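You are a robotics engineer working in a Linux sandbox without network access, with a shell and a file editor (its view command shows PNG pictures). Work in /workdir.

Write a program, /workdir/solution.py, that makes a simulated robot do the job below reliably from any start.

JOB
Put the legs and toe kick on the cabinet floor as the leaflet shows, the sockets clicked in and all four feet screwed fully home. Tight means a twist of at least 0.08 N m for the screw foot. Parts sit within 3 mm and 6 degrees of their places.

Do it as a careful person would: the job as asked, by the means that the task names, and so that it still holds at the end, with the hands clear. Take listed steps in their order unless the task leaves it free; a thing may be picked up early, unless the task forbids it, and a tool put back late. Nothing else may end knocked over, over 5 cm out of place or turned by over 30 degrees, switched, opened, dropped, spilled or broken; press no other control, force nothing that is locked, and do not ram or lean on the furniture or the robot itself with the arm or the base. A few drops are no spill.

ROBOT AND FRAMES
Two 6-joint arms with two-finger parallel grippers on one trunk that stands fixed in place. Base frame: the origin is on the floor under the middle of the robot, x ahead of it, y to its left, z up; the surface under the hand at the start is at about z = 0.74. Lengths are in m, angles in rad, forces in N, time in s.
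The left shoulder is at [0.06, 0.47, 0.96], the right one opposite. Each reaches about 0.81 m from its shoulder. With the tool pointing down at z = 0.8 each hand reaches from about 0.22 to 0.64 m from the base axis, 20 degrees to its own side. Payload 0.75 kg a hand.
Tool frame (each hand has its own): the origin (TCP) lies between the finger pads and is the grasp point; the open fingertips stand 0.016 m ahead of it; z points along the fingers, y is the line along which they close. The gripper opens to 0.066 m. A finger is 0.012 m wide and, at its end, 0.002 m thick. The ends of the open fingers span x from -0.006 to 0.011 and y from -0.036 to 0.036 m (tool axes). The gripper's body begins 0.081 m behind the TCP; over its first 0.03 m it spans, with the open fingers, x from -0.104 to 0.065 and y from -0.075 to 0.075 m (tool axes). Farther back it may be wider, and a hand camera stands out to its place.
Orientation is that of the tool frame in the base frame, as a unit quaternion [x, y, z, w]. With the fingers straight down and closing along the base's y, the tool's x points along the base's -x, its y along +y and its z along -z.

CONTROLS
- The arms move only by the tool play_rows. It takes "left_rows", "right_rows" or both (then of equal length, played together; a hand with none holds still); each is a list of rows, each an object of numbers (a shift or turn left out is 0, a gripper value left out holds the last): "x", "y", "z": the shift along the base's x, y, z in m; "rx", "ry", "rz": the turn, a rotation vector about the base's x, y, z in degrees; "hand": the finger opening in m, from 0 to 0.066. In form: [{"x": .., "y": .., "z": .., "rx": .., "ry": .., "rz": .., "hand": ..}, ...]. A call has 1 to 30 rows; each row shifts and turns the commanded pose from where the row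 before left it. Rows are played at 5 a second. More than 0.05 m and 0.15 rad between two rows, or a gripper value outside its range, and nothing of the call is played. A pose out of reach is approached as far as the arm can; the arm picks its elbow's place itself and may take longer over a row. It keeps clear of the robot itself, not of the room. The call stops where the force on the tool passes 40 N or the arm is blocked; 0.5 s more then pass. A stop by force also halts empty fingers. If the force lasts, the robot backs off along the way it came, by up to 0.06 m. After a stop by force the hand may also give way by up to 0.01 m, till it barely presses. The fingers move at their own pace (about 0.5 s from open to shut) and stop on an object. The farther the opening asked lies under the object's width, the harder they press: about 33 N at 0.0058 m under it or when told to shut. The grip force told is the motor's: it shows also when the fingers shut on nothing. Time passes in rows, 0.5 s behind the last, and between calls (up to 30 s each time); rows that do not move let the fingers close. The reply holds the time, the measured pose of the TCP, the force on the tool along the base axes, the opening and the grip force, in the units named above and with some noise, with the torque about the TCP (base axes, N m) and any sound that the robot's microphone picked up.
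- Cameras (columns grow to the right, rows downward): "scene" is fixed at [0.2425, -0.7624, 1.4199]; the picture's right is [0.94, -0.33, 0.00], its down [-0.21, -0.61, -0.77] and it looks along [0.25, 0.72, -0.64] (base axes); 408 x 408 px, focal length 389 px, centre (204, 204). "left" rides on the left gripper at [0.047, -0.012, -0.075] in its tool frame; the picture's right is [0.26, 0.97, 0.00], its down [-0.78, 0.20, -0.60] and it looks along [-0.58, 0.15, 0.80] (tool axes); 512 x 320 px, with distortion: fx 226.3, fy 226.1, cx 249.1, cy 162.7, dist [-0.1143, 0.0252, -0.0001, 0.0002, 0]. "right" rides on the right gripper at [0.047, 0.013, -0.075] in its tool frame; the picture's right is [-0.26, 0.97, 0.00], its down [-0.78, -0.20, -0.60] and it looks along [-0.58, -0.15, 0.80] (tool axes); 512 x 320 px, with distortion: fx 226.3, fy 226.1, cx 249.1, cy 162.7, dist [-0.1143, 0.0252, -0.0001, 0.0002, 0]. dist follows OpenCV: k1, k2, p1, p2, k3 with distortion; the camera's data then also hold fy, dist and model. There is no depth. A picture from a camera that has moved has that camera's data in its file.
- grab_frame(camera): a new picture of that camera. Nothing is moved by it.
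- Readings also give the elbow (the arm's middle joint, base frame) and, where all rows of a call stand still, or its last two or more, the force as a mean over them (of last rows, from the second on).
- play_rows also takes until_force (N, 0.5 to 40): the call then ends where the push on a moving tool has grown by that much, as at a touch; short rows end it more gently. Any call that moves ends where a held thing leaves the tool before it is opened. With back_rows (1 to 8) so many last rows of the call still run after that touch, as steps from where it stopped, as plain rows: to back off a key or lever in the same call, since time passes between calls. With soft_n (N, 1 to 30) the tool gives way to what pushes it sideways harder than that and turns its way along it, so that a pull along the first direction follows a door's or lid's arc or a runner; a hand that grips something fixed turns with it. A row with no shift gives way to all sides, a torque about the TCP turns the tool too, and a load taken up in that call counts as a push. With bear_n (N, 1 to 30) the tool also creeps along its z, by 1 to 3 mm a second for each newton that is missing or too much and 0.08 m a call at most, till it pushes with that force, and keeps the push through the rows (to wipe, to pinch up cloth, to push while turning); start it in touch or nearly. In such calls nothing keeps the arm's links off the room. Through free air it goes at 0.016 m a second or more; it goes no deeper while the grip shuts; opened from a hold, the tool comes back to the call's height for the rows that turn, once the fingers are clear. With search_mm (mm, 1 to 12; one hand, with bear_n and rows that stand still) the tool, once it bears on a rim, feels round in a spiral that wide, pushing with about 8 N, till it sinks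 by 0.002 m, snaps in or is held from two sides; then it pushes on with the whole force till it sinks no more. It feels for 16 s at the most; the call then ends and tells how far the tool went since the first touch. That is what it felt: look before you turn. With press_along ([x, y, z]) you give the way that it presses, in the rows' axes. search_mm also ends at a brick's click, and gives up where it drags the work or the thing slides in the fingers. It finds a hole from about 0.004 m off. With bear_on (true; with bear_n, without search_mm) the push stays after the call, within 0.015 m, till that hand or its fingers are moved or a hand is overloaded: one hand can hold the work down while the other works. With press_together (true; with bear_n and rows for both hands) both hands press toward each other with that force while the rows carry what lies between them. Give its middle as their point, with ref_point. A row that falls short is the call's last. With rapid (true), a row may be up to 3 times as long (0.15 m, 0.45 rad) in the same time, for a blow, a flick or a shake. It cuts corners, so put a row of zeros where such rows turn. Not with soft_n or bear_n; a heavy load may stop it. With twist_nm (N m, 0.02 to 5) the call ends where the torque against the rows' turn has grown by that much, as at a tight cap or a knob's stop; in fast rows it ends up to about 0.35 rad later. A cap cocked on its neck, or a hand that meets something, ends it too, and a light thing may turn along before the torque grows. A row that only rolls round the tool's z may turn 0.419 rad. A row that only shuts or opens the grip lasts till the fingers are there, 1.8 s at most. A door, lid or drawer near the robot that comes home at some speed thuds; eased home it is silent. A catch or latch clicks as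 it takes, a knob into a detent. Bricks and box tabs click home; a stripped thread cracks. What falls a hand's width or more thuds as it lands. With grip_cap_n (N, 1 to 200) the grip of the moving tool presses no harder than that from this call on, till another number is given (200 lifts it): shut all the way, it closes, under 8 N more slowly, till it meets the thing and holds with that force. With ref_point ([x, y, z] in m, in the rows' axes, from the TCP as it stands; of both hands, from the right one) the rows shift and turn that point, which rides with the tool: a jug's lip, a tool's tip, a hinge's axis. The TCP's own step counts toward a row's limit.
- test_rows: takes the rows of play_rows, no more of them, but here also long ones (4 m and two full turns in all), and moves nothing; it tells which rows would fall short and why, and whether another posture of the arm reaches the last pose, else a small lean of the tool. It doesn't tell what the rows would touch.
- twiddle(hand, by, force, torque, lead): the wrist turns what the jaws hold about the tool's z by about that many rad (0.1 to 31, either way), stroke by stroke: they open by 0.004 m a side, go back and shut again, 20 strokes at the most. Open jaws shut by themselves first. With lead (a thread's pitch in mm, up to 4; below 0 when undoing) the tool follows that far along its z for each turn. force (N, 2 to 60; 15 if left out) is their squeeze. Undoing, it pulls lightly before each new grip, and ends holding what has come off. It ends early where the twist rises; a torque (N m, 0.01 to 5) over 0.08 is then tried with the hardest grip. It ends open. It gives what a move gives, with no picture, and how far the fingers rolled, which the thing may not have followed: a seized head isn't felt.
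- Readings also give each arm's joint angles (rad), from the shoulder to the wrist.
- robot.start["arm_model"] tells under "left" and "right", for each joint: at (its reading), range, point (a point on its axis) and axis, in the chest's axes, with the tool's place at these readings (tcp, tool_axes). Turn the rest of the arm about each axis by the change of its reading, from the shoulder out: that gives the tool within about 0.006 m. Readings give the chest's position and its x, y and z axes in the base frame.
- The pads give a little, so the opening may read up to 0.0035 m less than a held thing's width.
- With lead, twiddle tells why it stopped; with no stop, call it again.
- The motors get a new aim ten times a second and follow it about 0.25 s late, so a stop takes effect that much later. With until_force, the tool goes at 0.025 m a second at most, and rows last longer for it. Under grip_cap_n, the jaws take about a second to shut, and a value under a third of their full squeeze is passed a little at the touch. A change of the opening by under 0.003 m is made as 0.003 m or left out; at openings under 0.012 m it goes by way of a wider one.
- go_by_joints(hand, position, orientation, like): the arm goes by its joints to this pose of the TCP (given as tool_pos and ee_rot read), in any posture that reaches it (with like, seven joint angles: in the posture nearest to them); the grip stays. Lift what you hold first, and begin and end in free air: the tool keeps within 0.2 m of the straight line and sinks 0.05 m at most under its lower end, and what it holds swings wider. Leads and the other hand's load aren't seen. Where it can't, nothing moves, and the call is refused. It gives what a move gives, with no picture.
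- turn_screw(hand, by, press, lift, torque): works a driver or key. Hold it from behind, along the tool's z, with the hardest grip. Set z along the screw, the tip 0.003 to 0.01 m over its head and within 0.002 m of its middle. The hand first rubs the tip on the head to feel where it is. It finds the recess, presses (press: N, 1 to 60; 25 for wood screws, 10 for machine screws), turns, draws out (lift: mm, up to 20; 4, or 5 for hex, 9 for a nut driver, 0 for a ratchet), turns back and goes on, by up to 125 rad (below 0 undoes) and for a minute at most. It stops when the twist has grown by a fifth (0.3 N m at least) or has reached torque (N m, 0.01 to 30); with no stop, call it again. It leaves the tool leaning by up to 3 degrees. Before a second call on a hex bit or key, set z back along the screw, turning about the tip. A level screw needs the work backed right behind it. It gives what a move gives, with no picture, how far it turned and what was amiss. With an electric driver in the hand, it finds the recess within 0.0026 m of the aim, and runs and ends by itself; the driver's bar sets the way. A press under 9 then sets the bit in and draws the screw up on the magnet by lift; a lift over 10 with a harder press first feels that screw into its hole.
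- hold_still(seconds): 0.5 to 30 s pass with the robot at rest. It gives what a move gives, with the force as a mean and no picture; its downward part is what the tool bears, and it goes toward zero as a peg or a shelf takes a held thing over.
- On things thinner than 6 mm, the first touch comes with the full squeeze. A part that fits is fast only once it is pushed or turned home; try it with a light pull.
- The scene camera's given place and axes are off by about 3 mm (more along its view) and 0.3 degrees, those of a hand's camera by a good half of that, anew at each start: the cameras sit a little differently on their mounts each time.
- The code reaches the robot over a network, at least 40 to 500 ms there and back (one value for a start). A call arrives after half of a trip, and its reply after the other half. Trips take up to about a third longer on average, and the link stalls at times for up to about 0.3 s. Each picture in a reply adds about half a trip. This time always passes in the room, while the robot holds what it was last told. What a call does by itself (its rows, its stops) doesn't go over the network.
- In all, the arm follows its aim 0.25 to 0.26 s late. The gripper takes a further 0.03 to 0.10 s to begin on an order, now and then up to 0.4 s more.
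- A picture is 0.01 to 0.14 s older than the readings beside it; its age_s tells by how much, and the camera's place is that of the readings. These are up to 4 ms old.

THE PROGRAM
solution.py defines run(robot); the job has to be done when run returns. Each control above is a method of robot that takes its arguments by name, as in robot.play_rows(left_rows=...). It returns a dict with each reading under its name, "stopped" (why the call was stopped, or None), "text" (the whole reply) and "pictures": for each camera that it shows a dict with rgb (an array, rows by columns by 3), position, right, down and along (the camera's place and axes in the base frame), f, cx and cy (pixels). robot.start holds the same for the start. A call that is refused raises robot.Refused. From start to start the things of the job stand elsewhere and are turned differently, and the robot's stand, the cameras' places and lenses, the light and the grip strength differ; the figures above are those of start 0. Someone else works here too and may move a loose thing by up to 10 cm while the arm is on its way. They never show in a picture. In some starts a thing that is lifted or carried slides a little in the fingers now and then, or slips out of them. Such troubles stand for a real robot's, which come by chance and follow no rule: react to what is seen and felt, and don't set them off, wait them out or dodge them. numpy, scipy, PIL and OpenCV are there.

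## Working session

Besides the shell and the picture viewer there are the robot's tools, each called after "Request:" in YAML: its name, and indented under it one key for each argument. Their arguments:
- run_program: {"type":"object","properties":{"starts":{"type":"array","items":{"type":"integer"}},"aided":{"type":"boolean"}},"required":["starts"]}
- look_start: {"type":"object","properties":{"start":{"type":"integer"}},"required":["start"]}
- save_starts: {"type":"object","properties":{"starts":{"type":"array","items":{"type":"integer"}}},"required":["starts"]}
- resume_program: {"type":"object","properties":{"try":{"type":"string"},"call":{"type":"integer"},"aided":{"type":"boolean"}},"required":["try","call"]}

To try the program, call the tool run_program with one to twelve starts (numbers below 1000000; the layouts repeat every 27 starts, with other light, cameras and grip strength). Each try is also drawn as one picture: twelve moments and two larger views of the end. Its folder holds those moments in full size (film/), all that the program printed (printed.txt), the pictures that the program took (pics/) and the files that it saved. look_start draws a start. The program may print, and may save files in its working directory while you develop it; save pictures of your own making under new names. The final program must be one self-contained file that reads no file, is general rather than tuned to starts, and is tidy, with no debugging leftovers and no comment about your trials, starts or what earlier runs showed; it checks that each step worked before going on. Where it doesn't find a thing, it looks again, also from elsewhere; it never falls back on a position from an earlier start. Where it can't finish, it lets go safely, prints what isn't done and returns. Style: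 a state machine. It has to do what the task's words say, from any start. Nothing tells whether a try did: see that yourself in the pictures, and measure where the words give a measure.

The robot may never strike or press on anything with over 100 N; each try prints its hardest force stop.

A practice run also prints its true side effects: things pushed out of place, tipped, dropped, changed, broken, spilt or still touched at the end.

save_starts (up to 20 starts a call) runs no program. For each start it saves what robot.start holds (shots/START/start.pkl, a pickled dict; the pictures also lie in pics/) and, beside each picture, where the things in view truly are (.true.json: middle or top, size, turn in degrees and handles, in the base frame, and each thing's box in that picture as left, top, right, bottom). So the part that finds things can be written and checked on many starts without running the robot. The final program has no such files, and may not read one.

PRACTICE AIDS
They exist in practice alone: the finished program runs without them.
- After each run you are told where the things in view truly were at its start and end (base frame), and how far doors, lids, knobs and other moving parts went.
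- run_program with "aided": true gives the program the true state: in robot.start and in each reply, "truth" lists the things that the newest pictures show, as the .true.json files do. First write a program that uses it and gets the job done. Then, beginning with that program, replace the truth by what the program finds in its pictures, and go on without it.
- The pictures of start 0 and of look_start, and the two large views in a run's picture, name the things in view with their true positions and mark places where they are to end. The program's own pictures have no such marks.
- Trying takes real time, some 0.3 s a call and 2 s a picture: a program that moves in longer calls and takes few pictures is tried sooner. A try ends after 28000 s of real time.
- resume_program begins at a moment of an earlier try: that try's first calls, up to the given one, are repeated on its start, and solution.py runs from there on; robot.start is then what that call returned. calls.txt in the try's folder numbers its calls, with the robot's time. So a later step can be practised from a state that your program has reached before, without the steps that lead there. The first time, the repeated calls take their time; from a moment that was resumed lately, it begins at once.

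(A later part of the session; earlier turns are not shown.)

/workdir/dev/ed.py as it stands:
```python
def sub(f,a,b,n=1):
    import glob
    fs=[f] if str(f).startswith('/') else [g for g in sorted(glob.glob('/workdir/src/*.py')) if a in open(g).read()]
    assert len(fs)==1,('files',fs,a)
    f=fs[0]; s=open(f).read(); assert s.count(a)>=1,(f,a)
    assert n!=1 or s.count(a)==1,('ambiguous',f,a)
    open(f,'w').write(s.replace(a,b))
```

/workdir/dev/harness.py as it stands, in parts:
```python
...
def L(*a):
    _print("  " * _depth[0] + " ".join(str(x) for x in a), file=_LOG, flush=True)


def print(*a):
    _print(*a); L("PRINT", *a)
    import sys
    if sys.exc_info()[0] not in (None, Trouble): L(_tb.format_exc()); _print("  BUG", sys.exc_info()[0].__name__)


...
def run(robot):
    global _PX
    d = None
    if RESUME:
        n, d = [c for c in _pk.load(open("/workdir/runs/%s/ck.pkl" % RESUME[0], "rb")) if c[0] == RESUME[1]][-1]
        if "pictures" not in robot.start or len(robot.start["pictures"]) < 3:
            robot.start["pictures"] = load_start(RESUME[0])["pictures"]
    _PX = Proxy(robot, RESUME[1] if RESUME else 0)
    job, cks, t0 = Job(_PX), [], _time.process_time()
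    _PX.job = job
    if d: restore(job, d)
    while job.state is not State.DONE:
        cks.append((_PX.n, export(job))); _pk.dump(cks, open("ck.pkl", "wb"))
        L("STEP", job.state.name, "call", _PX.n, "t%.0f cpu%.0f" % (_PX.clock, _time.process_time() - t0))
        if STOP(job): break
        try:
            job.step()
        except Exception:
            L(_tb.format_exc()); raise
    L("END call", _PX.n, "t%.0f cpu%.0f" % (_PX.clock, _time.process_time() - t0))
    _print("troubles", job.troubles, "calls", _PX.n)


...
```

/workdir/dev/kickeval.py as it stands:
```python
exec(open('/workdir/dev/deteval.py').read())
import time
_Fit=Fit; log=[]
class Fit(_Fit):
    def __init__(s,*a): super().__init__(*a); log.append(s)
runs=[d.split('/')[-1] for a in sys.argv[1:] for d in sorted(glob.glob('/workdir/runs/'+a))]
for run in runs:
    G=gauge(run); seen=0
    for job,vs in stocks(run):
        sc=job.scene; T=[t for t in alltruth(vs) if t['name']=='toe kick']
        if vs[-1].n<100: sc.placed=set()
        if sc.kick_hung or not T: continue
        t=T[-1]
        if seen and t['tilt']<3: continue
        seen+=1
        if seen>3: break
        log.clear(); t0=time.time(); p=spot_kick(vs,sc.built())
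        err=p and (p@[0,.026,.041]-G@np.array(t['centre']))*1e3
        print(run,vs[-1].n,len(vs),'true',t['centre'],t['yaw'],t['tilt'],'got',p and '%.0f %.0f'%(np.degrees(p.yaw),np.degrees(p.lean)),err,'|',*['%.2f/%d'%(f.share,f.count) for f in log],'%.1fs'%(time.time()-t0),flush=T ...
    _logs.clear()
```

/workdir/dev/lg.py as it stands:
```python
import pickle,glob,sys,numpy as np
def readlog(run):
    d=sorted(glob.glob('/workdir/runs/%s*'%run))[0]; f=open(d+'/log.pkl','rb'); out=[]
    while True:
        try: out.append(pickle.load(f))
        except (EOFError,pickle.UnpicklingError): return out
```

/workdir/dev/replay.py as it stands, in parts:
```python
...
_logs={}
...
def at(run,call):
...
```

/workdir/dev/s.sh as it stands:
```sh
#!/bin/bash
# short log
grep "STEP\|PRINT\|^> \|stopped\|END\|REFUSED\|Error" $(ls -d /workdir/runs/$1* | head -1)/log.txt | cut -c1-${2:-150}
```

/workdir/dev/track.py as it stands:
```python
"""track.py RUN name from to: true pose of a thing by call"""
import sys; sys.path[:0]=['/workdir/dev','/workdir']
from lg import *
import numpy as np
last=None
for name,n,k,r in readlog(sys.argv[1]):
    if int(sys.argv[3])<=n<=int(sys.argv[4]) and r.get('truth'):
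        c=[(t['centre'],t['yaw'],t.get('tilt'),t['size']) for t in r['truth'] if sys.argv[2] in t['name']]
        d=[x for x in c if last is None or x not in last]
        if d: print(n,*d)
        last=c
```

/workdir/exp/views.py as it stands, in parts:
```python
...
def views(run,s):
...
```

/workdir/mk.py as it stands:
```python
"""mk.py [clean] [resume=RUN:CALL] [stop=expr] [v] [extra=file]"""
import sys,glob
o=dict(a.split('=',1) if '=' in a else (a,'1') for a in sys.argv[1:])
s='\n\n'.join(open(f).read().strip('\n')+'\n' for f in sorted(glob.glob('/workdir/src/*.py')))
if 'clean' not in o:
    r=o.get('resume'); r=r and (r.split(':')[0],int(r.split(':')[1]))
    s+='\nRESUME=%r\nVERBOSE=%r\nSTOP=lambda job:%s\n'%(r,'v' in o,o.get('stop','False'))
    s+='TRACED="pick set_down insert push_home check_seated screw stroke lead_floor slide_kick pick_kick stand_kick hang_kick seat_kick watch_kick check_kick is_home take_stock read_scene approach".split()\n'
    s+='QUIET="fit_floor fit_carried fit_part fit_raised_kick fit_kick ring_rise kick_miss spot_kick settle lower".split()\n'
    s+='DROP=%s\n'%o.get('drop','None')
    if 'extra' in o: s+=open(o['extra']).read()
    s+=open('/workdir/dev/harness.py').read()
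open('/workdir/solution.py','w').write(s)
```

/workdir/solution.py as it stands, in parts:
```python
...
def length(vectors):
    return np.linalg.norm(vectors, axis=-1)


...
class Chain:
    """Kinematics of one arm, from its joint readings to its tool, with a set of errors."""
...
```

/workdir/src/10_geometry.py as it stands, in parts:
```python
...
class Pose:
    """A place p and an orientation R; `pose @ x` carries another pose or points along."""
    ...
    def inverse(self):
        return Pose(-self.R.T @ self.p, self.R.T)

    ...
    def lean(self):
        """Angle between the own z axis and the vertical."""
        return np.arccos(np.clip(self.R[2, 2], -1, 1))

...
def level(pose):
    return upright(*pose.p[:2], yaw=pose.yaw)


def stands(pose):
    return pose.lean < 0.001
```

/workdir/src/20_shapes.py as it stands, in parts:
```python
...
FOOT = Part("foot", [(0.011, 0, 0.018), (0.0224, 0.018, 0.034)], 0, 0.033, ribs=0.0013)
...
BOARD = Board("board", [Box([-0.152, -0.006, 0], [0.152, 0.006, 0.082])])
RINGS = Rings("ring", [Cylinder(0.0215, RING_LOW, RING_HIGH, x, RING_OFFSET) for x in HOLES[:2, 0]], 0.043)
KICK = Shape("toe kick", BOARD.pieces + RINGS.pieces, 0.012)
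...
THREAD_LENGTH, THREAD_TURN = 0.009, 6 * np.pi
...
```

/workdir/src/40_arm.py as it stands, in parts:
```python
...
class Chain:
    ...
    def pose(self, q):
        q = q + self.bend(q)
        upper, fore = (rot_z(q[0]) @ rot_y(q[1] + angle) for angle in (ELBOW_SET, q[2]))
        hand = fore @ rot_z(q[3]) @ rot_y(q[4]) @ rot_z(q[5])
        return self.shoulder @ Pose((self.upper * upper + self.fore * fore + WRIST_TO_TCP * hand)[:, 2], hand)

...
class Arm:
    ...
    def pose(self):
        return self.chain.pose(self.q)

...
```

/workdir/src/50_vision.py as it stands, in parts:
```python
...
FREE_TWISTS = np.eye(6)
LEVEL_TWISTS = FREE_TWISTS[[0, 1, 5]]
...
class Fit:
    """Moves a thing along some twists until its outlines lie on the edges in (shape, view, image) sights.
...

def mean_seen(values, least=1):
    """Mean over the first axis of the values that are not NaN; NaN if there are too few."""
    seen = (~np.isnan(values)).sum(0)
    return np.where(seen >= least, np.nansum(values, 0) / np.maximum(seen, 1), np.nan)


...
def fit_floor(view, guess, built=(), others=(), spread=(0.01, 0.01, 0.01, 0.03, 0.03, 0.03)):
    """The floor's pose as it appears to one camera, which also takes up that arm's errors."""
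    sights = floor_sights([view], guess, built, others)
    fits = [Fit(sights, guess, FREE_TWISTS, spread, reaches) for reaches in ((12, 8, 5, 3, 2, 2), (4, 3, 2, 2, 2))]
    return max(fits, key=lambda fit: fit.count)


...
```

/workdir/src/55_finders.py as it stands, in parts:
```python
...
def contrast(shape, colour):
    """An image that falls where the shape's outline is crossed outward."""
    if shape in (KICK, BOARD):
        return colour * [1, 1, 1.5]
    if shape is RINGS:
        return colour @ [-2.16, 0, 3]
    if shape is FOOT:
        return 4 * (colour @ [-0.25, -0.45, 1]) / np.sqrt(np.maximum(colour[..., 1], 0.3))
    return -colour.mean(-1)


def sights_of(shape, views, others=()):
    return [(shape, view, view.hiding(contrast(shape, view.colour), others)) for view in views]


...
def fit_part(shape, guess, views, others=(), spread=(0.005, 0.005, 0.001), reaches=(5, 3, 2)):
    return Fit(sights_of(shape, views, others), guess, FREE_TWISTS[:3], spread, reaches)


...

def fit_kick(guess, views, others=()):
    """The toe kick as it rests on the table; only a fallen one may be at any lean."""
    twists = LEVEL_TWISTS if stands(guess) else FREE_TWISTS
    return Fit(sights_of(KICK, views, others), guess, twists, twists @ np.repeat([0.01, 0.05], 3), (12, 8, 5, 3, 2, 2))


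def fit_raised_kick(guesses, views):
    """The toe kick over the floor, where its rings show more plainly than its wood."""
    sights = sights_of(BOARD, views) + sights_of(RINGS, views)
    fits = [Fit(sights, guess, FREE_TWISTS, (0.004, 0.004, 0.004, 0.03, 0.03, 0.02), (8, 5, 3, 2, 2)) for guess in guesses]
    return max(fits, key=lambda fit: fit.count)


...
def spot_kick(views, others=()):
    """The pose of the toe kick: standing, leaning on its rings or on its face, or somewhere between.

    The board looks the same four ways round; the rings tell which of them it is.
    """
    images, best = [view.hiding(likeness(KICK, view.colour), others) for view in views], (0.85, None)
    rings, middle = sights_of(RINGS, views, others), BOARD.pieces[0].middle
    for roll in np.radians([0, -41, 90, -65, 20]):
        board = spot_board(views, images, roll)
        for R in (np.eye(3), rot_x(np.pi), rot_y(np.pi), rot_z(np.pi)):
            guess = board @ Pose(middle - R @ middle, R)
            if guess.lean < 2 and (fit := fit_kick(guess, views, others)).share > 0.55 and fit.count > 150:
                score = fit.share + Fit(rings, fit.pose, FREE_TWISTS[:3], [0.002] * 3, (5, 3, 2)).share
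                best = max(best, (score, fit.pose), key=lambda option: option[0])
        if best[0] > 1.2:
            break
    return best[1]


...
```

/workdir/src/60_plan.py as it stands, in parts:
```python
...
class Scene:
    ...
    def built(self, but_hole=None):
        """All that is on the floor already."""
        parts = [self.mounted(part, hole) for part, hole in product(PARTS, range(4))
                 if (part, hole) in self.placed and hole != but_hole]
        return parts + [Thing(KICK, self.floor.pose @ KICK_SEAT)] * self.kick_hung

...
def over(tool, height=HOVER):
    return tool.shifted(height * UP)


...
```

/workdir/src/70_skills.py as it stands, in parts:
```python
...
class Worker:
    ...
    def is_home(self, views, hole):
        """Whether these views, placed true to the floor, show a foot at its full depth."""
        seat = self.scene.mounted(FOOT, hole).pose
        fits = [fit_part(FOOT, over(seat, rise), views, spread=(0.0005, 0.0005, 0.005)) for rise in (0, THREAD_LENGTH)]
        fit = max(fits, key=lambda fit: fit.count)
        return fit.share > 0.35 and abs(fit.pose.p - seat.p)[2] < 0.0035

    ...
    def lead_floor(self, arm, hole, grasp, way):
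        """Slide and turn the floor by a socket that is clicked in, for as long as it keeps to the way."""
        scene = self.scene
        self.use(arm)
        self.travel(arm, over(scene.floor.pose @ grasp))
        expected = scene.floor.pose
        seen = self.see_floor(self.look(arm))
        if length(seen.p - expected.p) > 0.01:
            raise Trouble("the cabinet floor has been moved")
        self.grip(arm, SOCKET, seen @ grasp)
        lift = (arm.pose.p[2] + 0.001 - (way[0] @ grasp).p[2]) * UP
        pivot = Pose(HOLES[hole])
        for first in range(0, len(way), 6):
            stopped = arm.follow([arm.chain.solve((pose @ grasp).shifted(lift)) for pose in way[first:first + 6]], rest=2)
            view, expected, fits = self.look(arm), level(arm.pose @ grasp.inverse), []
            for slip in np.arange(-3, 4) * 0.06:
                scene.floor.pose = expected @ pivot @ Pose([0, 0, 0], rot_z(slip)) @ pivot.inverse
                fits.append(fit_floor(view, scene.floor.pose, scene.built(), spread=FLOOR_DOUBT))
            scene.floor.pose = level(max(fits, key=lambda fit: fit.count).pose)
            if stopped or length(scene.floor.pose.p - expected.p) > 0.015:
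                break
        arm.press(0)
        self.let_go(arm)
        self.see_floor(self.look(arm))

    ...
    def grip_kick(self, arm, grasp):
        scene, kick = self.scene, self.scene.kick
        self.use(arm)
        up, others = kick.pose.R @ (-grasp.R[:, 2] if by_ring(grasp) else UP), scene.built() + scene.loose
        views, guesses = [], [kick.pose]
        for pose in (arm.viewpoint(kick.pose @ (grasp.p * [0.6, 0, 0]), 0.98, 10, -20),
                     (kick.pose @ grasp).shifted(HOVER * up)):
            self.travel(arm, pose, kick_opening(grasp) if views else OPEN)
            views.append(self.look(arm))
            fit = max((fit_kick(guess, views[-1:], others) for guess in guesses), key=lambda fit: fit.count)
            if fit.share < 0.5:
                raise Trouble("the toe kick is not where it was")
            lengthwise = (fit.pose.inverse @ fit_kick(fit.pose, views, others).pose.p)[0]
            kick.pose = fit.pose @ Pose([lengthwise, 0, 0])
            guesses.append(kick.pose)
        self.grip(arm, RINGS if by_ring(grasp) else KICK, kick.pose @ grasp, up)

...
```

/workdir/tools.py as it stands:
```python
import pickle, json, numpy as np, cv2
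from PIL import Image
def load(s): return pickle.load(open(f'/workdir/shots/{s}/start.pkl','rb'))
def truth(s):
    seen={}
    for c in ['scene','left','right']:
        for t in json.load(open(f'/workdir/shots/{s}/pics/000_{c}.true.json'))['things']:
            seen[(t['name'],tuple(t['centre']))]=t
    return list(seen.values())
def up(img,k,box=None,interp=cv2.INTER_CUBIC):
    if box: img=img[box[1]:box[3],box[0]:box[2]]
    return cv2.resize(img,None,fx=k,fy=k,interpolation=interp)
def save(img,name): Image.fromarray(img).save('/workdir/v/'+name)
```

View /workdir/v/a.png

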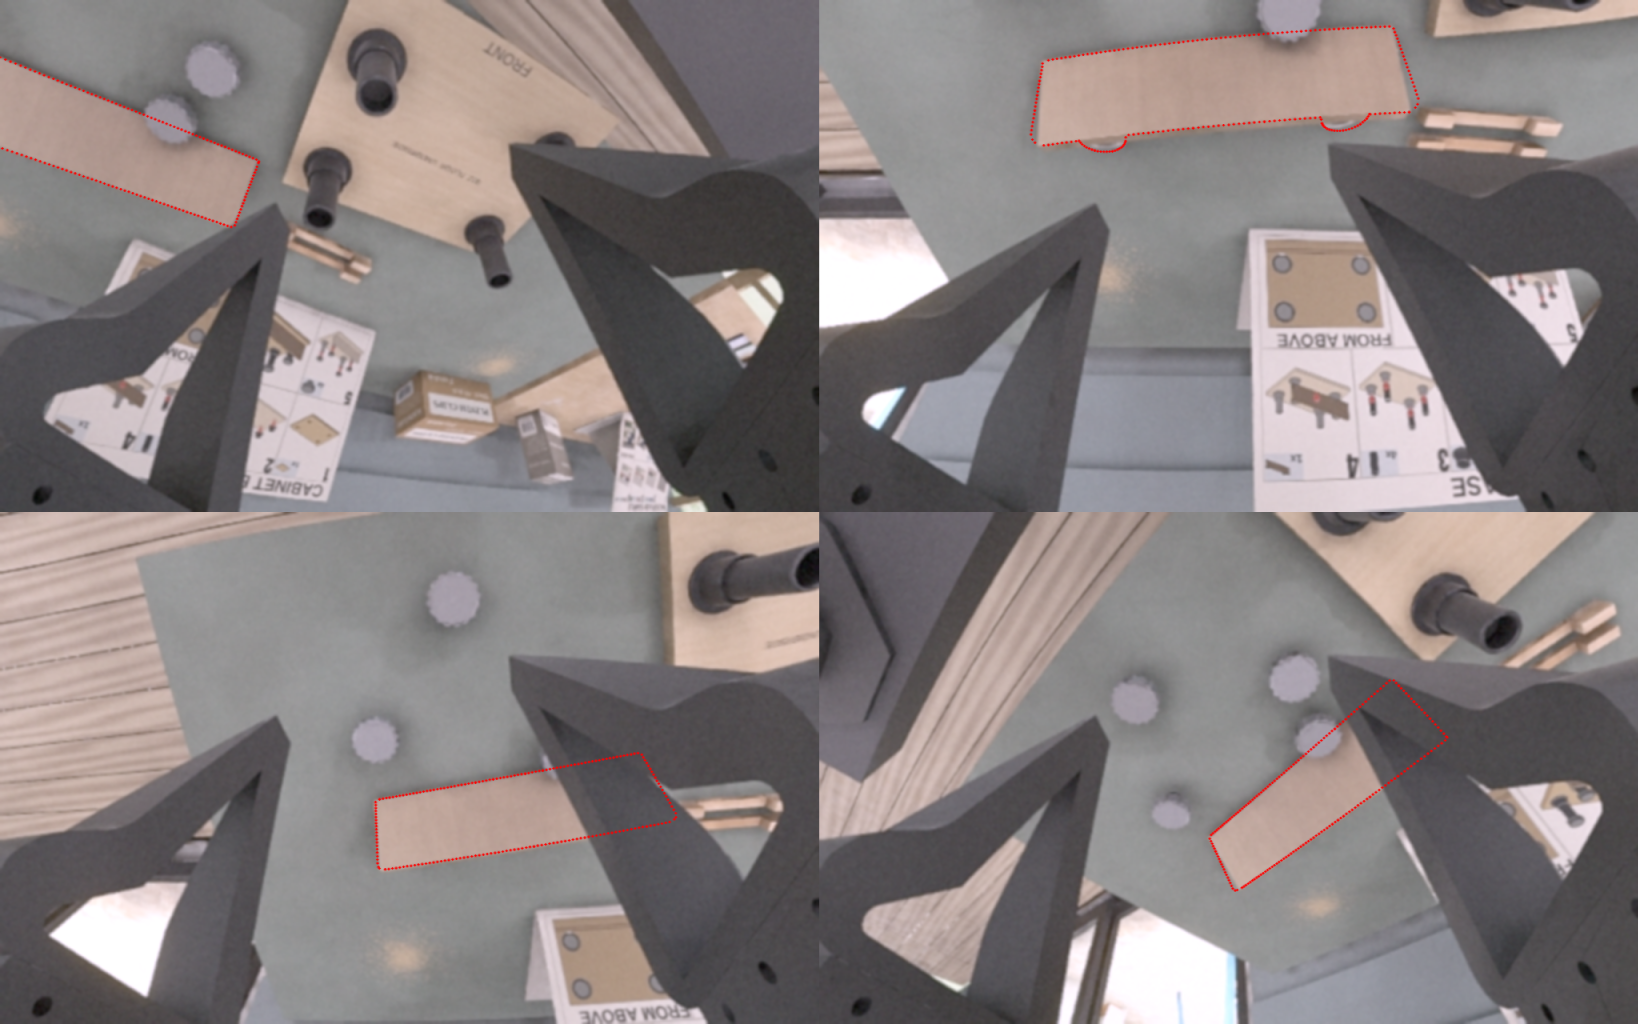

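```bash
cd /workdir && cat > /tmp/a.py <<'E'
exec(open('/workdir/dev/replay.py').read())
import re
R=[]
for d in sorted(glob.glob('/workdir/runs/04[0234]_start*')):
    run=os.path.basename(d); txt=open(d+'/log.txt').read()
    for m in re.finditer(r'^> (slide|pick)_kick.*\n((?:  .*\n)+)',txt,re.M):
        cs=sorted({int(c) for c in re.findall(r'=fit_kick#(\d+)',m.group(2))})
        if len(cs)!=2: continue
        job,v0=at(run,cs[0]); _,v1=at(run,cs[1])
        sc=job.scene; o=sc.built()+sc.loose; g=sc.kick.pose
        if not stands(g): continue
        out=[]
        for shapes in ([KICK],[BOARD,RINGS]):
            F=lambda gg,vs:Fit(sum((sights_of(s,vs,o) for s in shapes),[]),gg,LEVEL_TWISTS,(.01,.01,.05),(12,8,5,3,2,2))
            f0=F(g,[v0]); fn=max((F(gg,[v1]) for gg in (g,f0.pose)),key=lambda f:f.count)
            fj=F(fn.pose,[v0,v1]); out.append((f0,fn,fn.pose@Pose([(fn.pose.inverse@fj.pose.p)[0],0,0])))
        a,b=out; dd=(a[2].inverse@b[2]); R.append([a[0].share,a[1].share,b[0].share,b[1].share,*abs(dd.p[:2]*1e3),abs(np.degrees(dd.yaw))])
        if min(R[-1][:4])<.65 or max(R[-1][4:])>1: print(run,m.group(1),np.round(R[-1],2).tolist())
    _logs.clear()
print(np.round(np.median(R,0),2).tolist(),len(R))
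E
python /tmp/a.py
```

```text
044_start51 pick [0.91, 0.33, 0.92, 0.3, 0.57, 3.65, 1.33]
044_start53 slide [0.58, 0.72, 0.94, 0.81, 0.03, 0.16, 0.0]
[0.89, 0.87, 0.9, 0.87, 0.06, 0.09, 0.03] 40
```

```bash
cd /workdir && python - <<'E'
exec(open('/workdir/dev/ed.py').read())
sub(0,'''    if shape in (KICK, BOARD):
''','''    if shape is BOARD:
''')
sub(0,'''def fit_kick(guess, views, others=()):
    """The toe kick as it rests on the table; only a fallen one may be at any lean."""
    twists = LEVEL_TWISTS if stands(guess) else FREE_TWISTS
    return Fit(sights_of(KICK, views, others), guess, twists, twists @ np.repeat([0.01, 0.05], 3), (12, 8, 5, 3, 2, 2))


def fit_raised_kick(guesses, views):
    """The toe kick over the floor, where its rings show more plainly than its wood."""
    sights = sights_of(BOARD, views) + sights_of(RINGS, views)
    fits = [Fit(sights, guess, FREE_TWISTS, (0.004, 0.004, 0.004, 0.03, 0.03, 0.02), (8, 5, 3, 2, 2)) for guess in guesses]
    return max(fits, key=lambda fit: fit.count)
''','''def kick_sights(views, others=()):
    return sights_of(BOARD, views, others) + sights_of(RINGS, views, others)


def fit_kick(guesses, views, others=()):
    """The toe kick as it rests on the table; only a fallen one may be at any lean."""
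    sights, twists = kick_sights(views, others), LEVEL_TWISTS if stands(guesses[0]) else FREE_TWISTS
    return best_fit(Fit(sights, guess, twists, twists @ np.repeat([0.01, 0.05], 3), (12, 8, 5, 3, 2, 2))
                    for guess in guesses)


def fit_raised_kick(guesses, views):
    """The toe kick over the floor, in the hand or on the legs."""
    sights, spread = kick_sights(views), (0.004, 0.004, 0.004, 0.03, 0.03, 0.02)
    return best_fit(Fit(sights, guess, FREE_TWISTS, spread, (8, 5, 3, 2, 2)) for guess in guesses)
''')
sub(0,'fit := fit_kick(guess, views, others)','fit := fit_kick([guess], views, others)')
sub(0,'fit = max((fit_kick(guess, views[-1:], others) for guess in guesses), key=lambda fit: fit.count)','fit = fit_kick(guesses, views[-1:], others)')
sub(0,'fit_kick(fit.pose, views, others)','fit_kick([fit.pose], views, others)')
sub(0,'''def mean_seen(values, least=1):''','''def best_fit(fits):
    return max(fits, key=lambda fit: fit.count)


def mean_seen(values, least=1):''')
sub(0,'''    fits = [Fit(sights, guess, FREE_TWISTS, spread, reaches) for reaches in ((12, 8, 5, 3, 2, 2), (4, 3, 2, 2, 2))]
    return max(fits, key=lambda fit: fit.count)''','''    return best_fit(Fit(sights, guess, FREE_TWISTS, spread, reaches) for reaches in ((12, 8, 5, 3, 2, 2), (4, 3, 2, 2, 2)))''')
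sub(0,'''        fits = [fit_part(FOOT, over(seat, rise), views, spread=(0.0005, 0.0005, 0.005)) for rise in (0, THREAD_LENGTH)]
        fit = max(fits, key=lambda fit: fit.count)
''','''        fit = best_fit(fit_part(FOOT, over(seat, rise), views, spread=(0.0005, 0.0005, 0.005)) for rise in (0, THREAD_LENGTH))
''')
sub(0,'level(max(fits, key=lambda fit: fit.count).pose)','level(best_fit(fits).pose)')
E
timeout 570 python dev/kickeval.py 040_start1 '042_start*' '044_start*' 2>&1 | tail -40 | cut -c1-190
```

```text
040_start1 76 28 true [0.621, 0.02, 0.781] -90.0 0 got -90 0 [-0.6 -2.4  0. ] | 0.63/2858 0.11/115 0.78/3059 0.85/491 2.4s
040_start1 445 12 true [0.577, 0.27, 0.758] -88.0 41 got -87 40 [ 1.9 -1.9  0.6] | 0.25/481 0.29/527 0.88/1347 0.70/78 0.68/1323 0.06/29 3.6s
040_start1 476 22 true [0.577, 0.27, 0.758] -88.0 41 got -87 40 [ 1.7 -1.7  1. ] | 0.24/985 0.26/984 0.85/2836 0.65/164 0.68/2805 0.06/60 4.5s
042_start16 76 28 true [0.621, -0.08, 0.781] -90.0 0 got -90 0 [-0.4  0.4  0. ] | 0.61/3107 0.16/215 0.75/3223 0.74/493 2.3s
042_start18 76 28 true [0.662, 0.181, 0.781] -107.0 0 got -107 0 [-1.3  1.3  0. ] | 0.65/2712 0.08/85 0.82/3056 0.77/560 2.4s
042_start19 76 28 true [0.621, -0.08, 0.781] -90.0 0 got -90 0 [-0.2  1.7  0. ] | 0.57/2730 0.05/62 0.73/2919 0.84/500 2.4s
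042_start20 76 28 true [0.621, -0.08, 0.781] -90.0 0 got -90 0 [-0.9  0.1  0. ] | 0.62/3123 0.11/152 0.77/3282 0.77/510 2.4s
042_start21 76 28 true [0.611, -0.042, 0.781] 93.0 0 got 93 0 [0.2 0.2 0. ] | 0.89/3666 0.89/1009 0.78/2570 0.24/99 2.4s
042_start21 365 12 true [0.524, 0.31, 0.758] 90.0 41 got 90 40 [ 1.9 -0.3 -1.6] | 0.49/564 0.40/599 0.87/1423 0.69/214 0.72/1316 0.15/69 3.6s
042_start21 396 22 true [0.524, 0.31, 0.758] 90.0 41 got 90 40 [ 1.7 -0.6 -1.1] | 0.25/251 0.22/245 0.83/3045 0.66/454 0.70/2777 0.11/105 4.5s
042_start22 76 28 true [0.621, -0.08, 0.781] -90.0 0 got -90 0 [-1.  -1.6  0. ] | 0.60/3012 0.09/113 0.77/3237 0.74/489 2.4s
042_start23 76 28 true [0.621, 0.02, 0.781] -90.0 0 got -90 0 [-0.7  1.5  0. ] | 0.61/2996 0.05/58 0.79/3306 0.80/460 2.4s
042_start25 76 28 true [0.621, -0.03, 0.781] -90.0 0 got -90 0 [-0.1 -1.7  0. ] | 0.60/2990 0.13/169 0.74/3123 0.81/454 2.3s
042_start27 75 28 true [0.617, 0.027, 0.781] 88.0 0 got 87 0 [-0.4 -0.1  0. ] | 0.90/3861 0.96/1058 0.75/2666 0.19/95 2.4s
042_start31 76 28 true [0.629, -0.038, 0.781] 92.0 0 got 92 0 [-0.6  1.4  0. ] | 0.90/3714 0.95/974 0.75/2605 0.19/93 2.4s
042_start32 77 28 true [0.621, 0.02, 0.781] -90.0 0 got -90 0 [-0.2 -0.4  0. ] | 0.61/2997 0.09/111 0.77/3236 0.77/465 2.3s
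042_start42 76 28 true [0.671, -0.08, 0.781] -90.0 0 got -90 0 [-1.1 -0.1  0. ] | 0.62/2893 0.15/195 0.78/3066 0.82/528 2.4s
044_start28 76 28 true [0.621, 0.02, 0.781] -90.0 0 got -90 0 [-0.8 -2.1  0. ] | 0.65/3088 0.08/89 0.81/3335 0.91/528 2.4s
044_start29 76 28 true [0.671, -0.13, 0.781] -90.0 0 got -90 0 [-0.5  1.3  0. ] | 0.60/3011 0.10/140 0.78/3302 0.75/527 2.4s
044_start38 76 26 true [0.621, -0.08, 0.781] -90.0 0 got -90 0 [-1. -2.  0.] | 0.62/2820 0.06/70 0.81/3158 0.86/522 2.2s
044_start43 76 28 true [0.621, -0.08, 0.781] -90.0 0 got -89 0 [-0.7  0.3  0. ] | 0.61/3053 0.12/160 0.75/3179 0.79/520 2.3s
044_start44 77 28 true [0.716, -0.093, 0.781] -83.0 0 got -83 0 [-0.9  0.2  0. ] | 0.63/2886 0.09/100 0.77/2958 0.71/433 2.3s
044_start48 76 28 true [0.611, -0.042, 0.781] 93.0 0 got 93 0 [-0.   0.3  0. ] | 0.90/3708 0.93/1038 0.80/2654 0.28/114 2.3s
044_start51 77 28 true [0.621, -0.03, 0.781] -90.0 0 got -90 0 [0.  1.6 0. ] | 0.62/2926 0.06/73 0.78/3200 0.82/484 2.3s
044_start51 459 12 true [0.575, -0.303, 0.758] -83.0 41 got -83 40 [ 2.1  2.  -0.1] | 0.48/572 0.38/579 0.91/1449 0.73/108 0.71/1386 0.03/15 3.4s
044_start51 490 22 true [0.575, -0.303, 0.758] -83.0 41 got -83 40 [2.1 2.  0.4] | 0.22/874 0.21/822 0.88/2933 0.78/221 0.70/2821 0.04/36 4.2s
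044_start53 76 28 true [0.639, 0.01, 0.781] 87.0 0 got 87 0 [-1.1 -0.1  0. ] | 0.88/3553 0.95/991 0.74/2430 0.11/49 2.3s
```

```bash
cd /workdir && python - <<'E'
s=open('mk.py').read()
s=s.replace("r=o.get('resume'); r=r and (r.split(':')[0],int(r.split(':')[1]))","r=o.get('resume'); r=r and [(x.split(':')[0],int(x.split(':')[1])) for x in r.split(',')]")
open('mk.py','w').write(s)
s=open('dev/harness.py').read()
s=s.replace('''    global _PX
    d = None
    if RESUME:
''','''    global _PX, RESUME
    d = None
    if RESUME:
        def _far(r):
            a = [c for c in _pk.load(open("/workdir/runs/%s/ck.pkl" % r[0], "rb")) if c[0] == r[1]][-1][1]["arms"]
            return sum(length(Chain(s).pose(e["q"]).p - robot.start[k + "_tool_pos"]) for s, k, e in zip((1, -1), ("left", "right"), a))
        RESUME = min(RESUME, key=_far); L("PRINT resume", RESUME, _far(RESUME))
''')
open('dev/harness.py','w').write(s)
E
grep -n 'not in s.__dict__' dev/harness.py; python mk.py v resume=044_start28:370,044_start29:376,044_start38:342,044_start43:359,044_start44:442,044_start48:297,044_start51:421,044_start53:356 "stop=job.troubles>5 or job.scene.kick_down" "drop=(3,45)" && python -c "import ast;ast.parse(open('solution.py').read())"
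```

```text
33:                if "left" not in s.__dict__:
```

Request:
resume_program:
  try: "044_start28"
  call: 370
  aided: true

```text
start 28: the program ran to its end; ended at 1686 s after 300 calls; force stops 3, the hardest at 58 N; side effects: none; picture: runs/045_start28/film.png
truly, at the start (base frame, m): cabinet floor middle [0.411, 0.032, 0.749], turned -94.0 degrees; cabinet leg middle [0.43, 0.315, 0.782], turned -47.0 degrees; cabinet leg middle [0.7, 0.186, 0.782], turned 9.0 degrees; cabinet leg middle [0.364, -0.226, 0.782], turned -89.0 degrees; cabinet leg middle [0.612, -0.189, 0.782], turned 178.0 degrees; toe kick middle [0.621, 0.02, 0.781], turned -90.0 degrees; leg socket middle [0.353, 0.32, 0.76], turned -18.0 degrees; leg socket middle [0.402, 0.449, 0.76], turned -118.0 degrees; leg socket middle [0.549, 0.245, 0.76], turned -70.0 degrees; leg socket middle [0.678, 0.31, 0.76], turned 173.0 degrees; screw foot middle [0.38, -0.36, 0.757], turned -117.0 degrees; screw foot middle [0.463, -0.224, 0.757], turned 177.0 degrees; screw foot middle [0.298, -0.313, 0.757], turned -62.0 degrees; screw foot middle [0.539, -0.234, 0.757], turned 169.0 degrees
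truly, at the end (base frame, m): cabinet floor middle [0.357, 0.001, 0.749], turned -95.0 degrees; cabinet leg middle [0.446, 0.104, 0.806], turned -140.0 degrees; cabinet leg middle [0.316, 0.114, 0.806], turned -125.0 degrees; cabinet leg middle [0.428, -0.116, 0.806], turned -9.0 degrees; cabinet leg middle [0.298, -0.105, 0.806], turned -167.0 degrees; toe kick middle [0.296, 0.005, 0.799], turned -95.0 degrees; leg socket middle [0.316, 0.115, 0.768], turned -52.0 degrees; leg socket middle [0.428, -0.115, 0.768], turned -120.0 degrees; leg socket middle [0.446, 0.104, 0.768], turned -174.0 degrees; leg socket middle [0.298, -0.105, 0.768], turned 119.0 degrees; screw foot middle [0.38, -0.36, 0.757], turned -117.0 degrees; screw foot middle [0.463, -0.224, 0.757], turned 177.0 degrees; screw foot middle [0.298, -0.313, 0.757], turned -62.0 degrees; screw foot middle [0.539, -0.234, 0.757], turned 169.0 degrees
KICK: the toe kick slipped out of the left hand
KICK: the left hand missed the toe kick
KICK: the left hand did not get to its grasp
KICK: the left hand missed the toe kick
troubles 4 calls 670
```

```bash
cd /workdir && dev/s.sh 045_start28 200 | grep -v take_stock; python dev/track.py 045_start28 "toe kick" 0 900 | cut -c1-60 | head -12; grep "=spot_kick" runs/045_start28/log.txt
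```

```text
PRINT resume ('044_start28', 370) 0.002265640782770791
STEP KICK call 370 t0 cpu0
> pick_kick L <[-60.    0.   69.9] y-5.9 l50.2> <[-60.    0.   69.9] y-5.9 l50.2> #370
> stand_kick L <[490. 330. 740.] y-90.0 l0.0> #382
  PRINT forced drop
PRINT KICK: the toe kick slipped out of the left hand
STEP RECOVER call 383 t831 cpu8
STEP KICK call 416 t924 cpu12
> pick_kick L <[-60.    0.   61.8] y-28.3 l54.1> <[-60.   0.  70.] y-0.0 l40.0> #416
  #434 t1010 l 4  p [616.3 229.4 799.5] F [5.7 2.  5.4] M [15. 31. -5.] o19.5 stopped in row 2 (left hand): the force on the tool passed its limit at 40 N (the readings are from after the stop); the c
PRINT KICK: the left hand missed the toe kick
STEP RECOVER call 443 t1033 cpu18
STEP KICK call 476 t1134 cpu23
> pick_kick L <[-45.    0.   66.7] y-19.5 l46.0> <[-45.   0.  70.] y-0.0 l40.0> #476
PRINT KICK: the left hand did not get to its grasp
STEP RECOVER call 497 t1213 cpu30
STEP KICK call 530 t1313 cpu34
> pick_kick L <[-45.    0.   66.7] y-19.5 l46.0> <[-45.   0.  70.] y-0.0 l40.0> #530
  #550 t1375 l 4  p [602.2 213.7 798.2] F [ 3.5  0.5 -0.2] M [-13.  37. -17.] o25.4 stopped in row 2 (left hand): the force on the tool passed its limit at 58 N (the readings are from after the stop);
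PRINT KICK: the left hand missed the toe kick
STEP RECOVER call 551 t1377 cpu42
STEP KICK call 584 t1472 cpu51
> pick_kick L <[-25.    0.   68.3] y-10.1 l34.5> <[-25.   0.  70.] y-0.0 l30.0> #584
  #597 t1531 l 23  p [600.8 195.7 803.1] F [-11.2   2.7  -0.9] M [-28. -34.  19.] o11.6 stopped in row 8 (left hand): the force on the tool passed its limit at 40 N (the readings are from after the st
> stand_kick L <[490. 330. 740.] y-90.0 l0.0> #597
STEP KICK call 611 t1560 cpu58
> pick_kick L <[ 0.  0. 70.] y180.0 l0.0> <[ 0.  0. 70.] y180.0 l0.0> #611
> hang_kick L #623
STEP KICK call 665 t1670 cpu59
> check_kick #665
STEP FEET call 670 t1686 cpu60
END call 670 t1686 cpu60
370 ([0.621, 0.02, 0.781], -90.0, 0, [0.304, 0.064, 0.082])
381 ([0.622, 0.019, 0.781], -90.0, 1, [0.304, 0.064, 0.082])
382 ([0.621, 0.023, 0.816], -90.0, 3, [0.304, 0.064, 0.082])
383 ([0.635, 0.173, 0.766], -88.0, 43, [0.304, 0.064, 0.082]
434 ([0.636, 0.172, 0.779], -91.0, 25, [0.304, 0.064, 0.082]
435 ([0.634, 0.173, 0.778], -90.0, 26, [0.304, 0.064, 0.082]
436 ([0.635, 0.172, 0.777], -90.0, 27, [0.304, 0.064, 0.082]
442 ([0.636, 0.172, 0.78], -91.0, 26, [0.304, 0.064, 0.082])
443 ([0.634, 0.173, 0.778], -90.0, 26, [0.304, 0.064, 0.082]
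490 ([0.634, 0.172, 0.78], -90.0, 23, [0.304, 0.064, 0.082])
491 ([0.634, 0.172, 0.779], -90.0, 23, [0.304, 0.064, 0.082]
542 ([0.633, 0.172, 0.785], -92.0, 15, [0.304, 0.064, 0.082]
    =spot_kick#416 <[592.2 173.6 753.4] y-87.3 l42.2>
    =spot_kick#476 <[596.8 173.8 752.3] y-89.3 l25.9>
    =spot_kick#530 <[597.2 173.9 752.3] y-89.5 l23.3>
    =spot_kick#584 <[599.1 174.2 747.7] y-91.6 l12.4>
```

View /workdir/runs/045_start28/film.png

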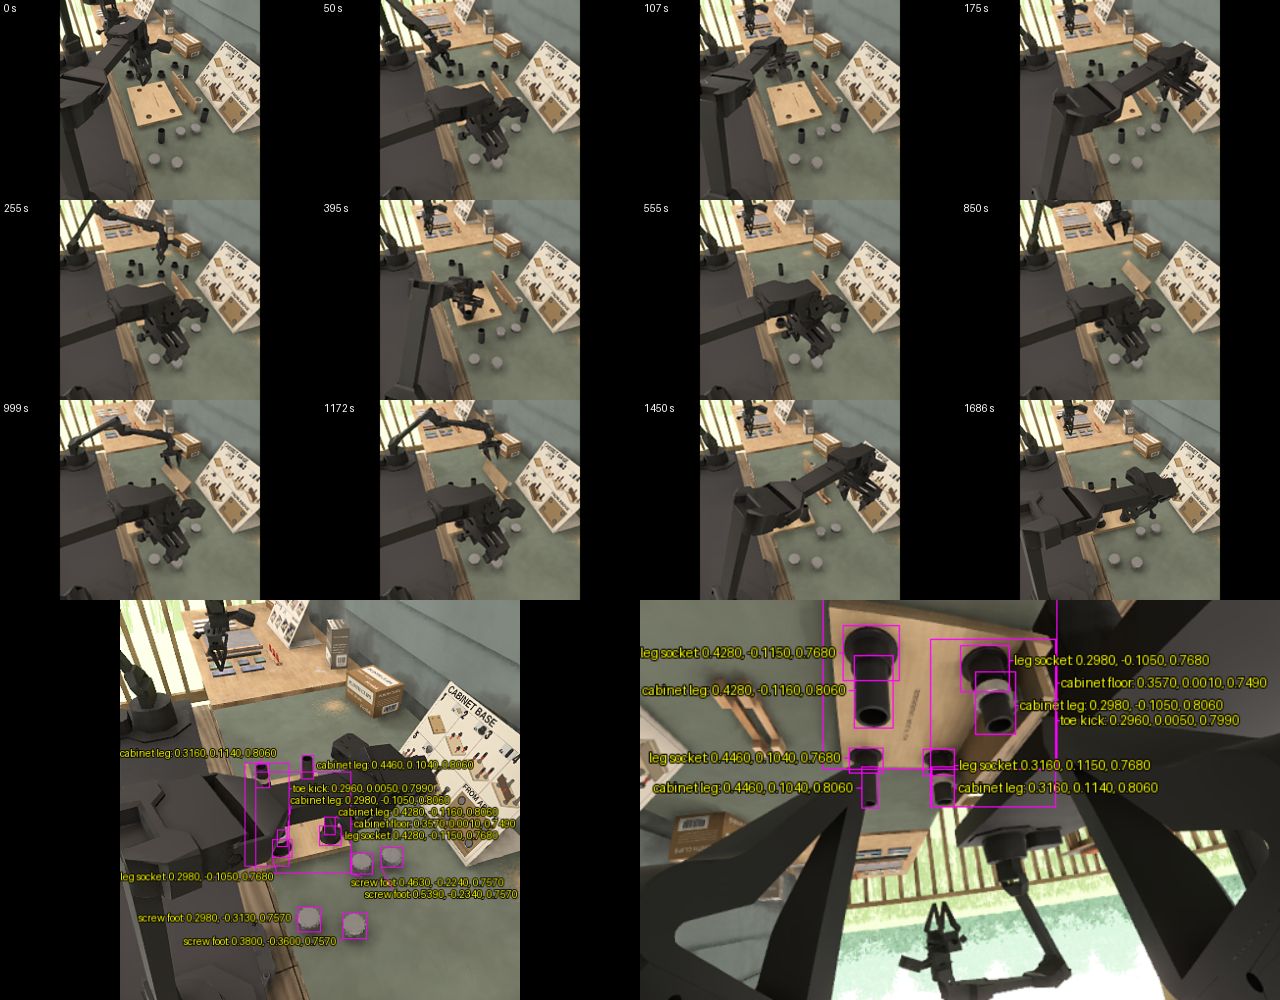

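Request:
resume_program:
  try: "044_start29"
  call: 376
  aided: true

```text
start 29: the program ran to its end; ended at 1262 s after 136 calls; force stops 0; side effects: none; picture: runs/046_start29/film.png
truly, at the start (base frame, m): cabinet floor middle [0.465, -0.06, 0.749], turned -93.0 degrees; cabinet leg middle [0.638, 0.159, 0.782], turned 177.0 degrees; cabinet leg middle [0.705, 0.171, 0.782], turned 70.0 degrees; cabinet leg middle [0.642, -0.373, 0.782], turned -80.0 degrees; cabinet leg middle [0.581, -0.427, 0.782], turned 30.0 degrees; toe kick middle [0.671, -0.13, 0.781], turned -90.0 degrees; leg socket middle [0.552, 0.34, 0.76], turned 172.0 degrees; leg socket middle [0.363, 0.185, 0.76], turned 145.0 degrees; leg socket middle [0.405, 0.309, 0.76], turned 110.0 degrees; leg socket middle [0.48, 0.213, 0.76], turned -179.0 degrees; screw foot middle [0.457, -0.454, 0.757], turned -130.0 degrees; screw foot middle [0.478, -0.3, 0.757], turned -82.0 degrees; screw foot middle [0.666, -0.523, 0.757], turned 162.0 degrees; screw foot middle [0.397, -0.279, 0.757], turned 174.0 degrees
truly, at the end (base frame, m): cabinet floor middle [0.389, 0.0, 0.749], turned -95.0 degrees; cabinet leg middle [0.479, 0.102, 0.806], turned 74.0 degrees; cabinet leg middle [0.35, 0.115, 0.806], turned -75.0 degrees; cabinet leg middle [0.329, -0.104, 0.806], turned -112.0 degrees; cabinet leg middle [0.458, -0.118, 0.806], turned 142.0 degrees; toe kick middle [0.33, 0.007, 0.799], turned -95.0 degrees; leg socket middle [0.479, 0.102, 0.768], turned 56.0 degrees; leg socket middle [0.35, 0.114, 0.768], turned 122.0 degrees; leg socket middle [0.458, -0.117, 0.768], turned 141.0 degrees; leg socket middle [0.329, -0.105, 0.768], turned 156.0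 degrees; screw foot middle [0.457, -0.454, 0.757], turned -130.0 degrees; screw foot middle [0.478, -0.3, 0.757], turned -82.0 degrees; screw foot middle [0.666, -0.523, 0.757], turned 162.0 degrees; screw foot middle [0.397, -0.279, 0.757], turned 174.0 degrees
KICK: the toe kick slipped out of the right hand
troubles 1 calls 512
```

Request:
resume_program:
  try: "044_start38"
  call: 342
  aided: true

```text
start 38: the program ran to its end; ended at 1070 s after 115 calls; force stops 0; side effects: none; picture: runs/047_start38/film.png
truly, at the start (base frame, m): cabinet floor middle [0.416, -0.05, 0.749], turned -87.0 degrees; cabinet leg middle [0.688, -0.145, 0.782], turned 23.0 degrees; cabinet leg middle [0.445, 0.232, 0.782], turned 166.0 degrees; cabinet leg middle [0.552, -0.286, 0.782], turned 55.0 degrees; cabinet leg middle [0.445, -0.312, 0.782], turned 158.0 degrees; toe kick middle [0.621, -0.08, 0.781], turned -90.0 degrees; leg socket middle [0.473, 0.364, 0.76], turned -45.0 degrees; leg socket middle [0.311, 0.302, 0.76], turned -134.0 degrees; leg socket middle [0.551, 0.231, 0.76], turned -173.0 degrees; leg socket middle [0.663, 0.132, 0.76], turned 142.0 degrees; screw foot middle [0.555, -0.471, 0.757], turned 90.0 degrees; screw foot middle [0.307, -0.361, 0.757], turned 159.0 degrees; screw foot middle [0.43, -0.521, 0.757], turned 168.0 degrees; screw foot middle [0.424, -0.39, 0.757], turned 72.0 degrees
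truly, at the end (base frame, m): cabinet floor middle [0.363, -0.011, 0.749], turned -88.0 degrees; cabinet leg middle [0.31, 0.098, 0.806], turned 64.0 degrees; cabinet leg middle [0.44, 0.101, 0.806], turned 78.0 degrees; cabinet leg middle [0.316, -0.122, 0.806], turned 102.0 degrees; cabinet leg middle [0.446, -0.119, 0.806], turned -106.0 degrees; toe kick middle [0.303, -0.011, 0.799], turned -88.0 degrees; leg socket middle [0.439, 0.101, 0.768], turned -150.0 degrees; leg socket middle [0.309, 0.097, 0.768], turned -157.0 degrees; leg socket middle [0.446, -0.119, 0.768], turned -137.0 degrees; leg socket middle [0.316, -0.123, 0.768], turned 105.0 degrees; screw foot middle [0.555, -0.471, 0.757], turned 90.0 degrees; screw foot middle [0.307, -0.361, 0.757], turned 159.0 degrees; screw foot middle [0.43, -0.521, 0.757], turned 168.0 degrees; screw foot middle [0.424, -0.39, 0.757], turned 72.0 degrees
KICK: the toe kick slipped out of the right hand
troubles 1 calls 457
```

Request:
resume_program:
  try: "044_start43"
  call: 359
  aided: true

```text
start 43: the program ran to its end; ended at 1310 s after 168 calls; force stops 1, the hardest at 40 N; side effects: none; picture: runs/048_start43/film.png
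truly, at the start (base frame, m): cabinet floor middle [0.426, -0.073, 0.749], turned -89.0 degrees; cabinet leg middle [0.476, 0.208, 0.782], turned 150.0 degrees; cabinet leg middle [0.486, 0.13, 0.782], turned -101.0 degrees; cabinet leg middle [0.745, -0.327, 0.782], turned 9.0 degrees; cabinet leg middle [0.444, -0.299, 0.782], turned -170.0 degrees; toe kick middle [0.621, -0.08, 0.781], turned -90.0 degrees; leg socket middle [0.301, 0.162, 0.76], turned -74.0 degrees; leg socket middle [0.453, 0.286, 0.76], turned 173.0 degrees; leg socket middle [0.393, 0.193, 0.76], turned -20.0 degrees; leg socket middle [0.604, 0.203, 0.76], turned -117.0 degrees; screw foot middle [0.324, -0.335, 0.757], turned 121.0 degrees; screw foot middle [0.317, -0.521, 0.757], turned -104.0 degrees; screw foot middle [0.419, -0.389, 0.757], turned -165.0 degrees; screw foot middle [0.55, -0.404, 0.757], turned 145.0 degrees
truly, at the end (base frame, m): cabinet floor middle [0.338, -0.059, 0.749], turned -83.0 degrees; cabinet leg middle [0.274, 0.044, 0.806], turned 119.0 degrees; cabinet leg middle [0.403, 0.061, 0.806], turned -173.0 degrees; cabinet leg middle [0.303, -0.174, 0.806], turned -44.0 degrees; cabinet leg middle [0.432, -0.157, 0.806], turned -65.0 degrees; toe kick middle [0.278, -0.065, 0.799], turned -83.0 degrees; leg socket middle [0.274, 0.044, 0.768], turned -69.0 degrees; leg socket middle [0.403, 0.061, 0.768], turned 104.0 degrees; leg socket middle [0.302, -0.174, 0.768], turned -37.0 degrees; leg socket middle [0.431, -0.157, 0.768], turned -75.0 degrees; screw foot middle [0.324, -0.335, 0.757], turned 121.0 degrees; screw foot middle [0.317, -0.521, 0.757], turned -104.0 degrees; screw foot middle [0.419, -0.389, 0.757], turned -165.0 degrees; screw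 foot middle [0.491, -0.451, 0.759], turned 17.0 degrees
KICK: the toe kick slipped out of the right hand
troubles 1 calls 527
```

Request:
resume_program:
  try: "044_start44"
  call: 442
  aided: true

```text
start 44: the program ran to its end; ended at 2211 s after 322 calls; force stops 0; side effects: none; picture: runs/049_start44/film.png
truly, at the start (base frame, m): cabinet floor middle [0.485, -0.049, 0.749], turned -91.0 degrees; cabinet leg middle [0.462, 0.164, 0.782], turned 18.0 degrees; cabinet leg middle [0.398, 0.169, 0.782], turned 21.0 degrees; cabinet leg middle [0.36, -0.461, 0.782], turned -175.0 degrees; cabinet leg middle [0.575, -0.341, 0.782], turned -122.0 degrees; toe kick middle [0.716, -0.093, 0.781], turned -83.0 degrees; leg socket middle [0.722, 0.288, 0.76], turned 101.0 degrees; leg socket middle [0.611, 0.384, 0.76], turned 167.0 degrees; leg socket middle [0.558, 0.209, 0.76], turned 95.0 degrees; leg socket middle [0.486, 0.405, 0.76], turned -153.0 degrees; screw foot middle [0.352, -0.331, 0.757], turned -109.0 degrees; screw foot middle [0.493, -0.295, 0.757], turned -175.0 degrees; screw foot middle [0.554, -0.47, 0.757], turned 0.0 degrees; screw foot middle [0.665, -0.45, 0.757], turned 24.0 degrees
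truly, at the end (base frame, m): cabinet floor middle [0.385, 0.004, 0.749], turned -85.0 degrees; cabinet leg middle [0.455, 0.121, 0.806], turned -16.0 degrees; cabinet leg middle [0.326, 0.11, 0.806], turned 54.0 degrees; cabinet leg middle [0.345, -0.11, 0.806], turned -110.0 degrees; cabinet leg middle [0.474, -0.098, 0.806], turned -5.0 degrees; toe kick middle [0.71, -0.112, 0.784], turned -87.0 degrees; leg socket middle [0.474, -0.098, 0.768], turned 48.0 degrees; leg socket middle [0.455, 0.121, 0.768], turned 57.0 degrees; leg socket middle [0.325, 0.109, 0.768], turned 66.0 degrees; leg socket middle [0.345, -0.11, 0.768], turned 168.0 degrees; screw foot middle [0.352, -0.331, 0.757], turned -109.0 degrees; screw foot middle [0.493, -0.295, 0.757], turned -175.0 degrees; screw foot middle [0.554, -0.47, 0.757], turned 0.0 degrees; screw foot middle [0.665, -0.45, 0.757], turned 24.0 degrees
KICK: the toe kick slipped out of the right hand
KICK: the toe kick is not found
KICK: the toe kick is not found
KICK: the toe kick is not found
KICK: the toe kick is not found
KICK: the toe kick is not found
troubles 6 calls 764
```

Request:
resume_program:
  try: "044_start48"
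  call: 297
  aided: true

```text
start 48: the program ran to its end; ended at 1182 s after 169 calls; force stops 0; side effects: none; picture: runs/050_start48/film.png
truly, at the start (base frame, m): cabinet floor middle [0.344, -0.004, 0.749], turned -87.0 degrees; cabinet leg middle [0.447, 0.191, 0.782], turned -106.0 degrees; cabinet leg middle [0.503, 0.282, 0.782], turned -101.0 degrees; cabinet leg middle [0.312, -0.362, 0.782], turned -136.0 degrees; cabinet leg middle [0.365, -0.218, 0.782], turned -129.0 degrees; toe kick middle [0.611, -0.042, 0.781], turned 93.0 degrees; leg socket middle [0.297, 0.418, 0.76], turned 98.0 degrees; leg socket middle [0.289, 0.217, 0.76], turned 23.0 degrees; leg socket middle [0.4, 0.394, 0.76], turned 96.0 degrees; leg socket middle [0.533, 0.188, 0.76], turned 108.0 degrees; screw foot middle [0.455, -0.214, 0.757], turned 82.0 degrees; screw foot middle [0.411, -0.302, 0.757], turned -63.0 degrees; screw foot middle [0.645, -0.254, 0.757], turned 107.0 degrees; screw foot middle [0.432, -0.412, 0.757], turned -94.0 degrees
truly, at the end (base frame, m): cabinet floor middle [0.344, -0.003, 0.749], turned -87.0 degrees; cabinet leg middle [0.419, 0.111, 0.806], turned 170.0 degrees; cabinet leg middle [0.289, 0.104, 0.806], turned -136.0 degrees; cabinet leg middle [0.43, -0.11, 0.806], turned -40.0 degrees; cabinet leg middle [0.3, -0.115, 0.806], turned -95.0 degrees; toe kick middle [0.284, -0.005, 0.799], turned -87.0 degrees; leg socket middle [0.43, -0.109, 0.768], turned 95.0 degrees; leg socket middle [0.289, 0.104, 0.768], turned 14.0 degrees; leg socket middle [0.3, -0.116, 0.768], turned 43.0 degrees; leg socket middle [0.419, 0.111, 0.768], turned 19.0 degrees; screw foot middle [0.411, -0.302, 0.757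], turned -63.0 degrees; screw foot middle [0.52, -0.283, 0.757], turned 94.0 degrees; screw foot middle [0.432, -0.412, 0.757], turned -94.0 degrees
KICK: the toe kick slipped out of the right hand
troubles 1 calls 466
```

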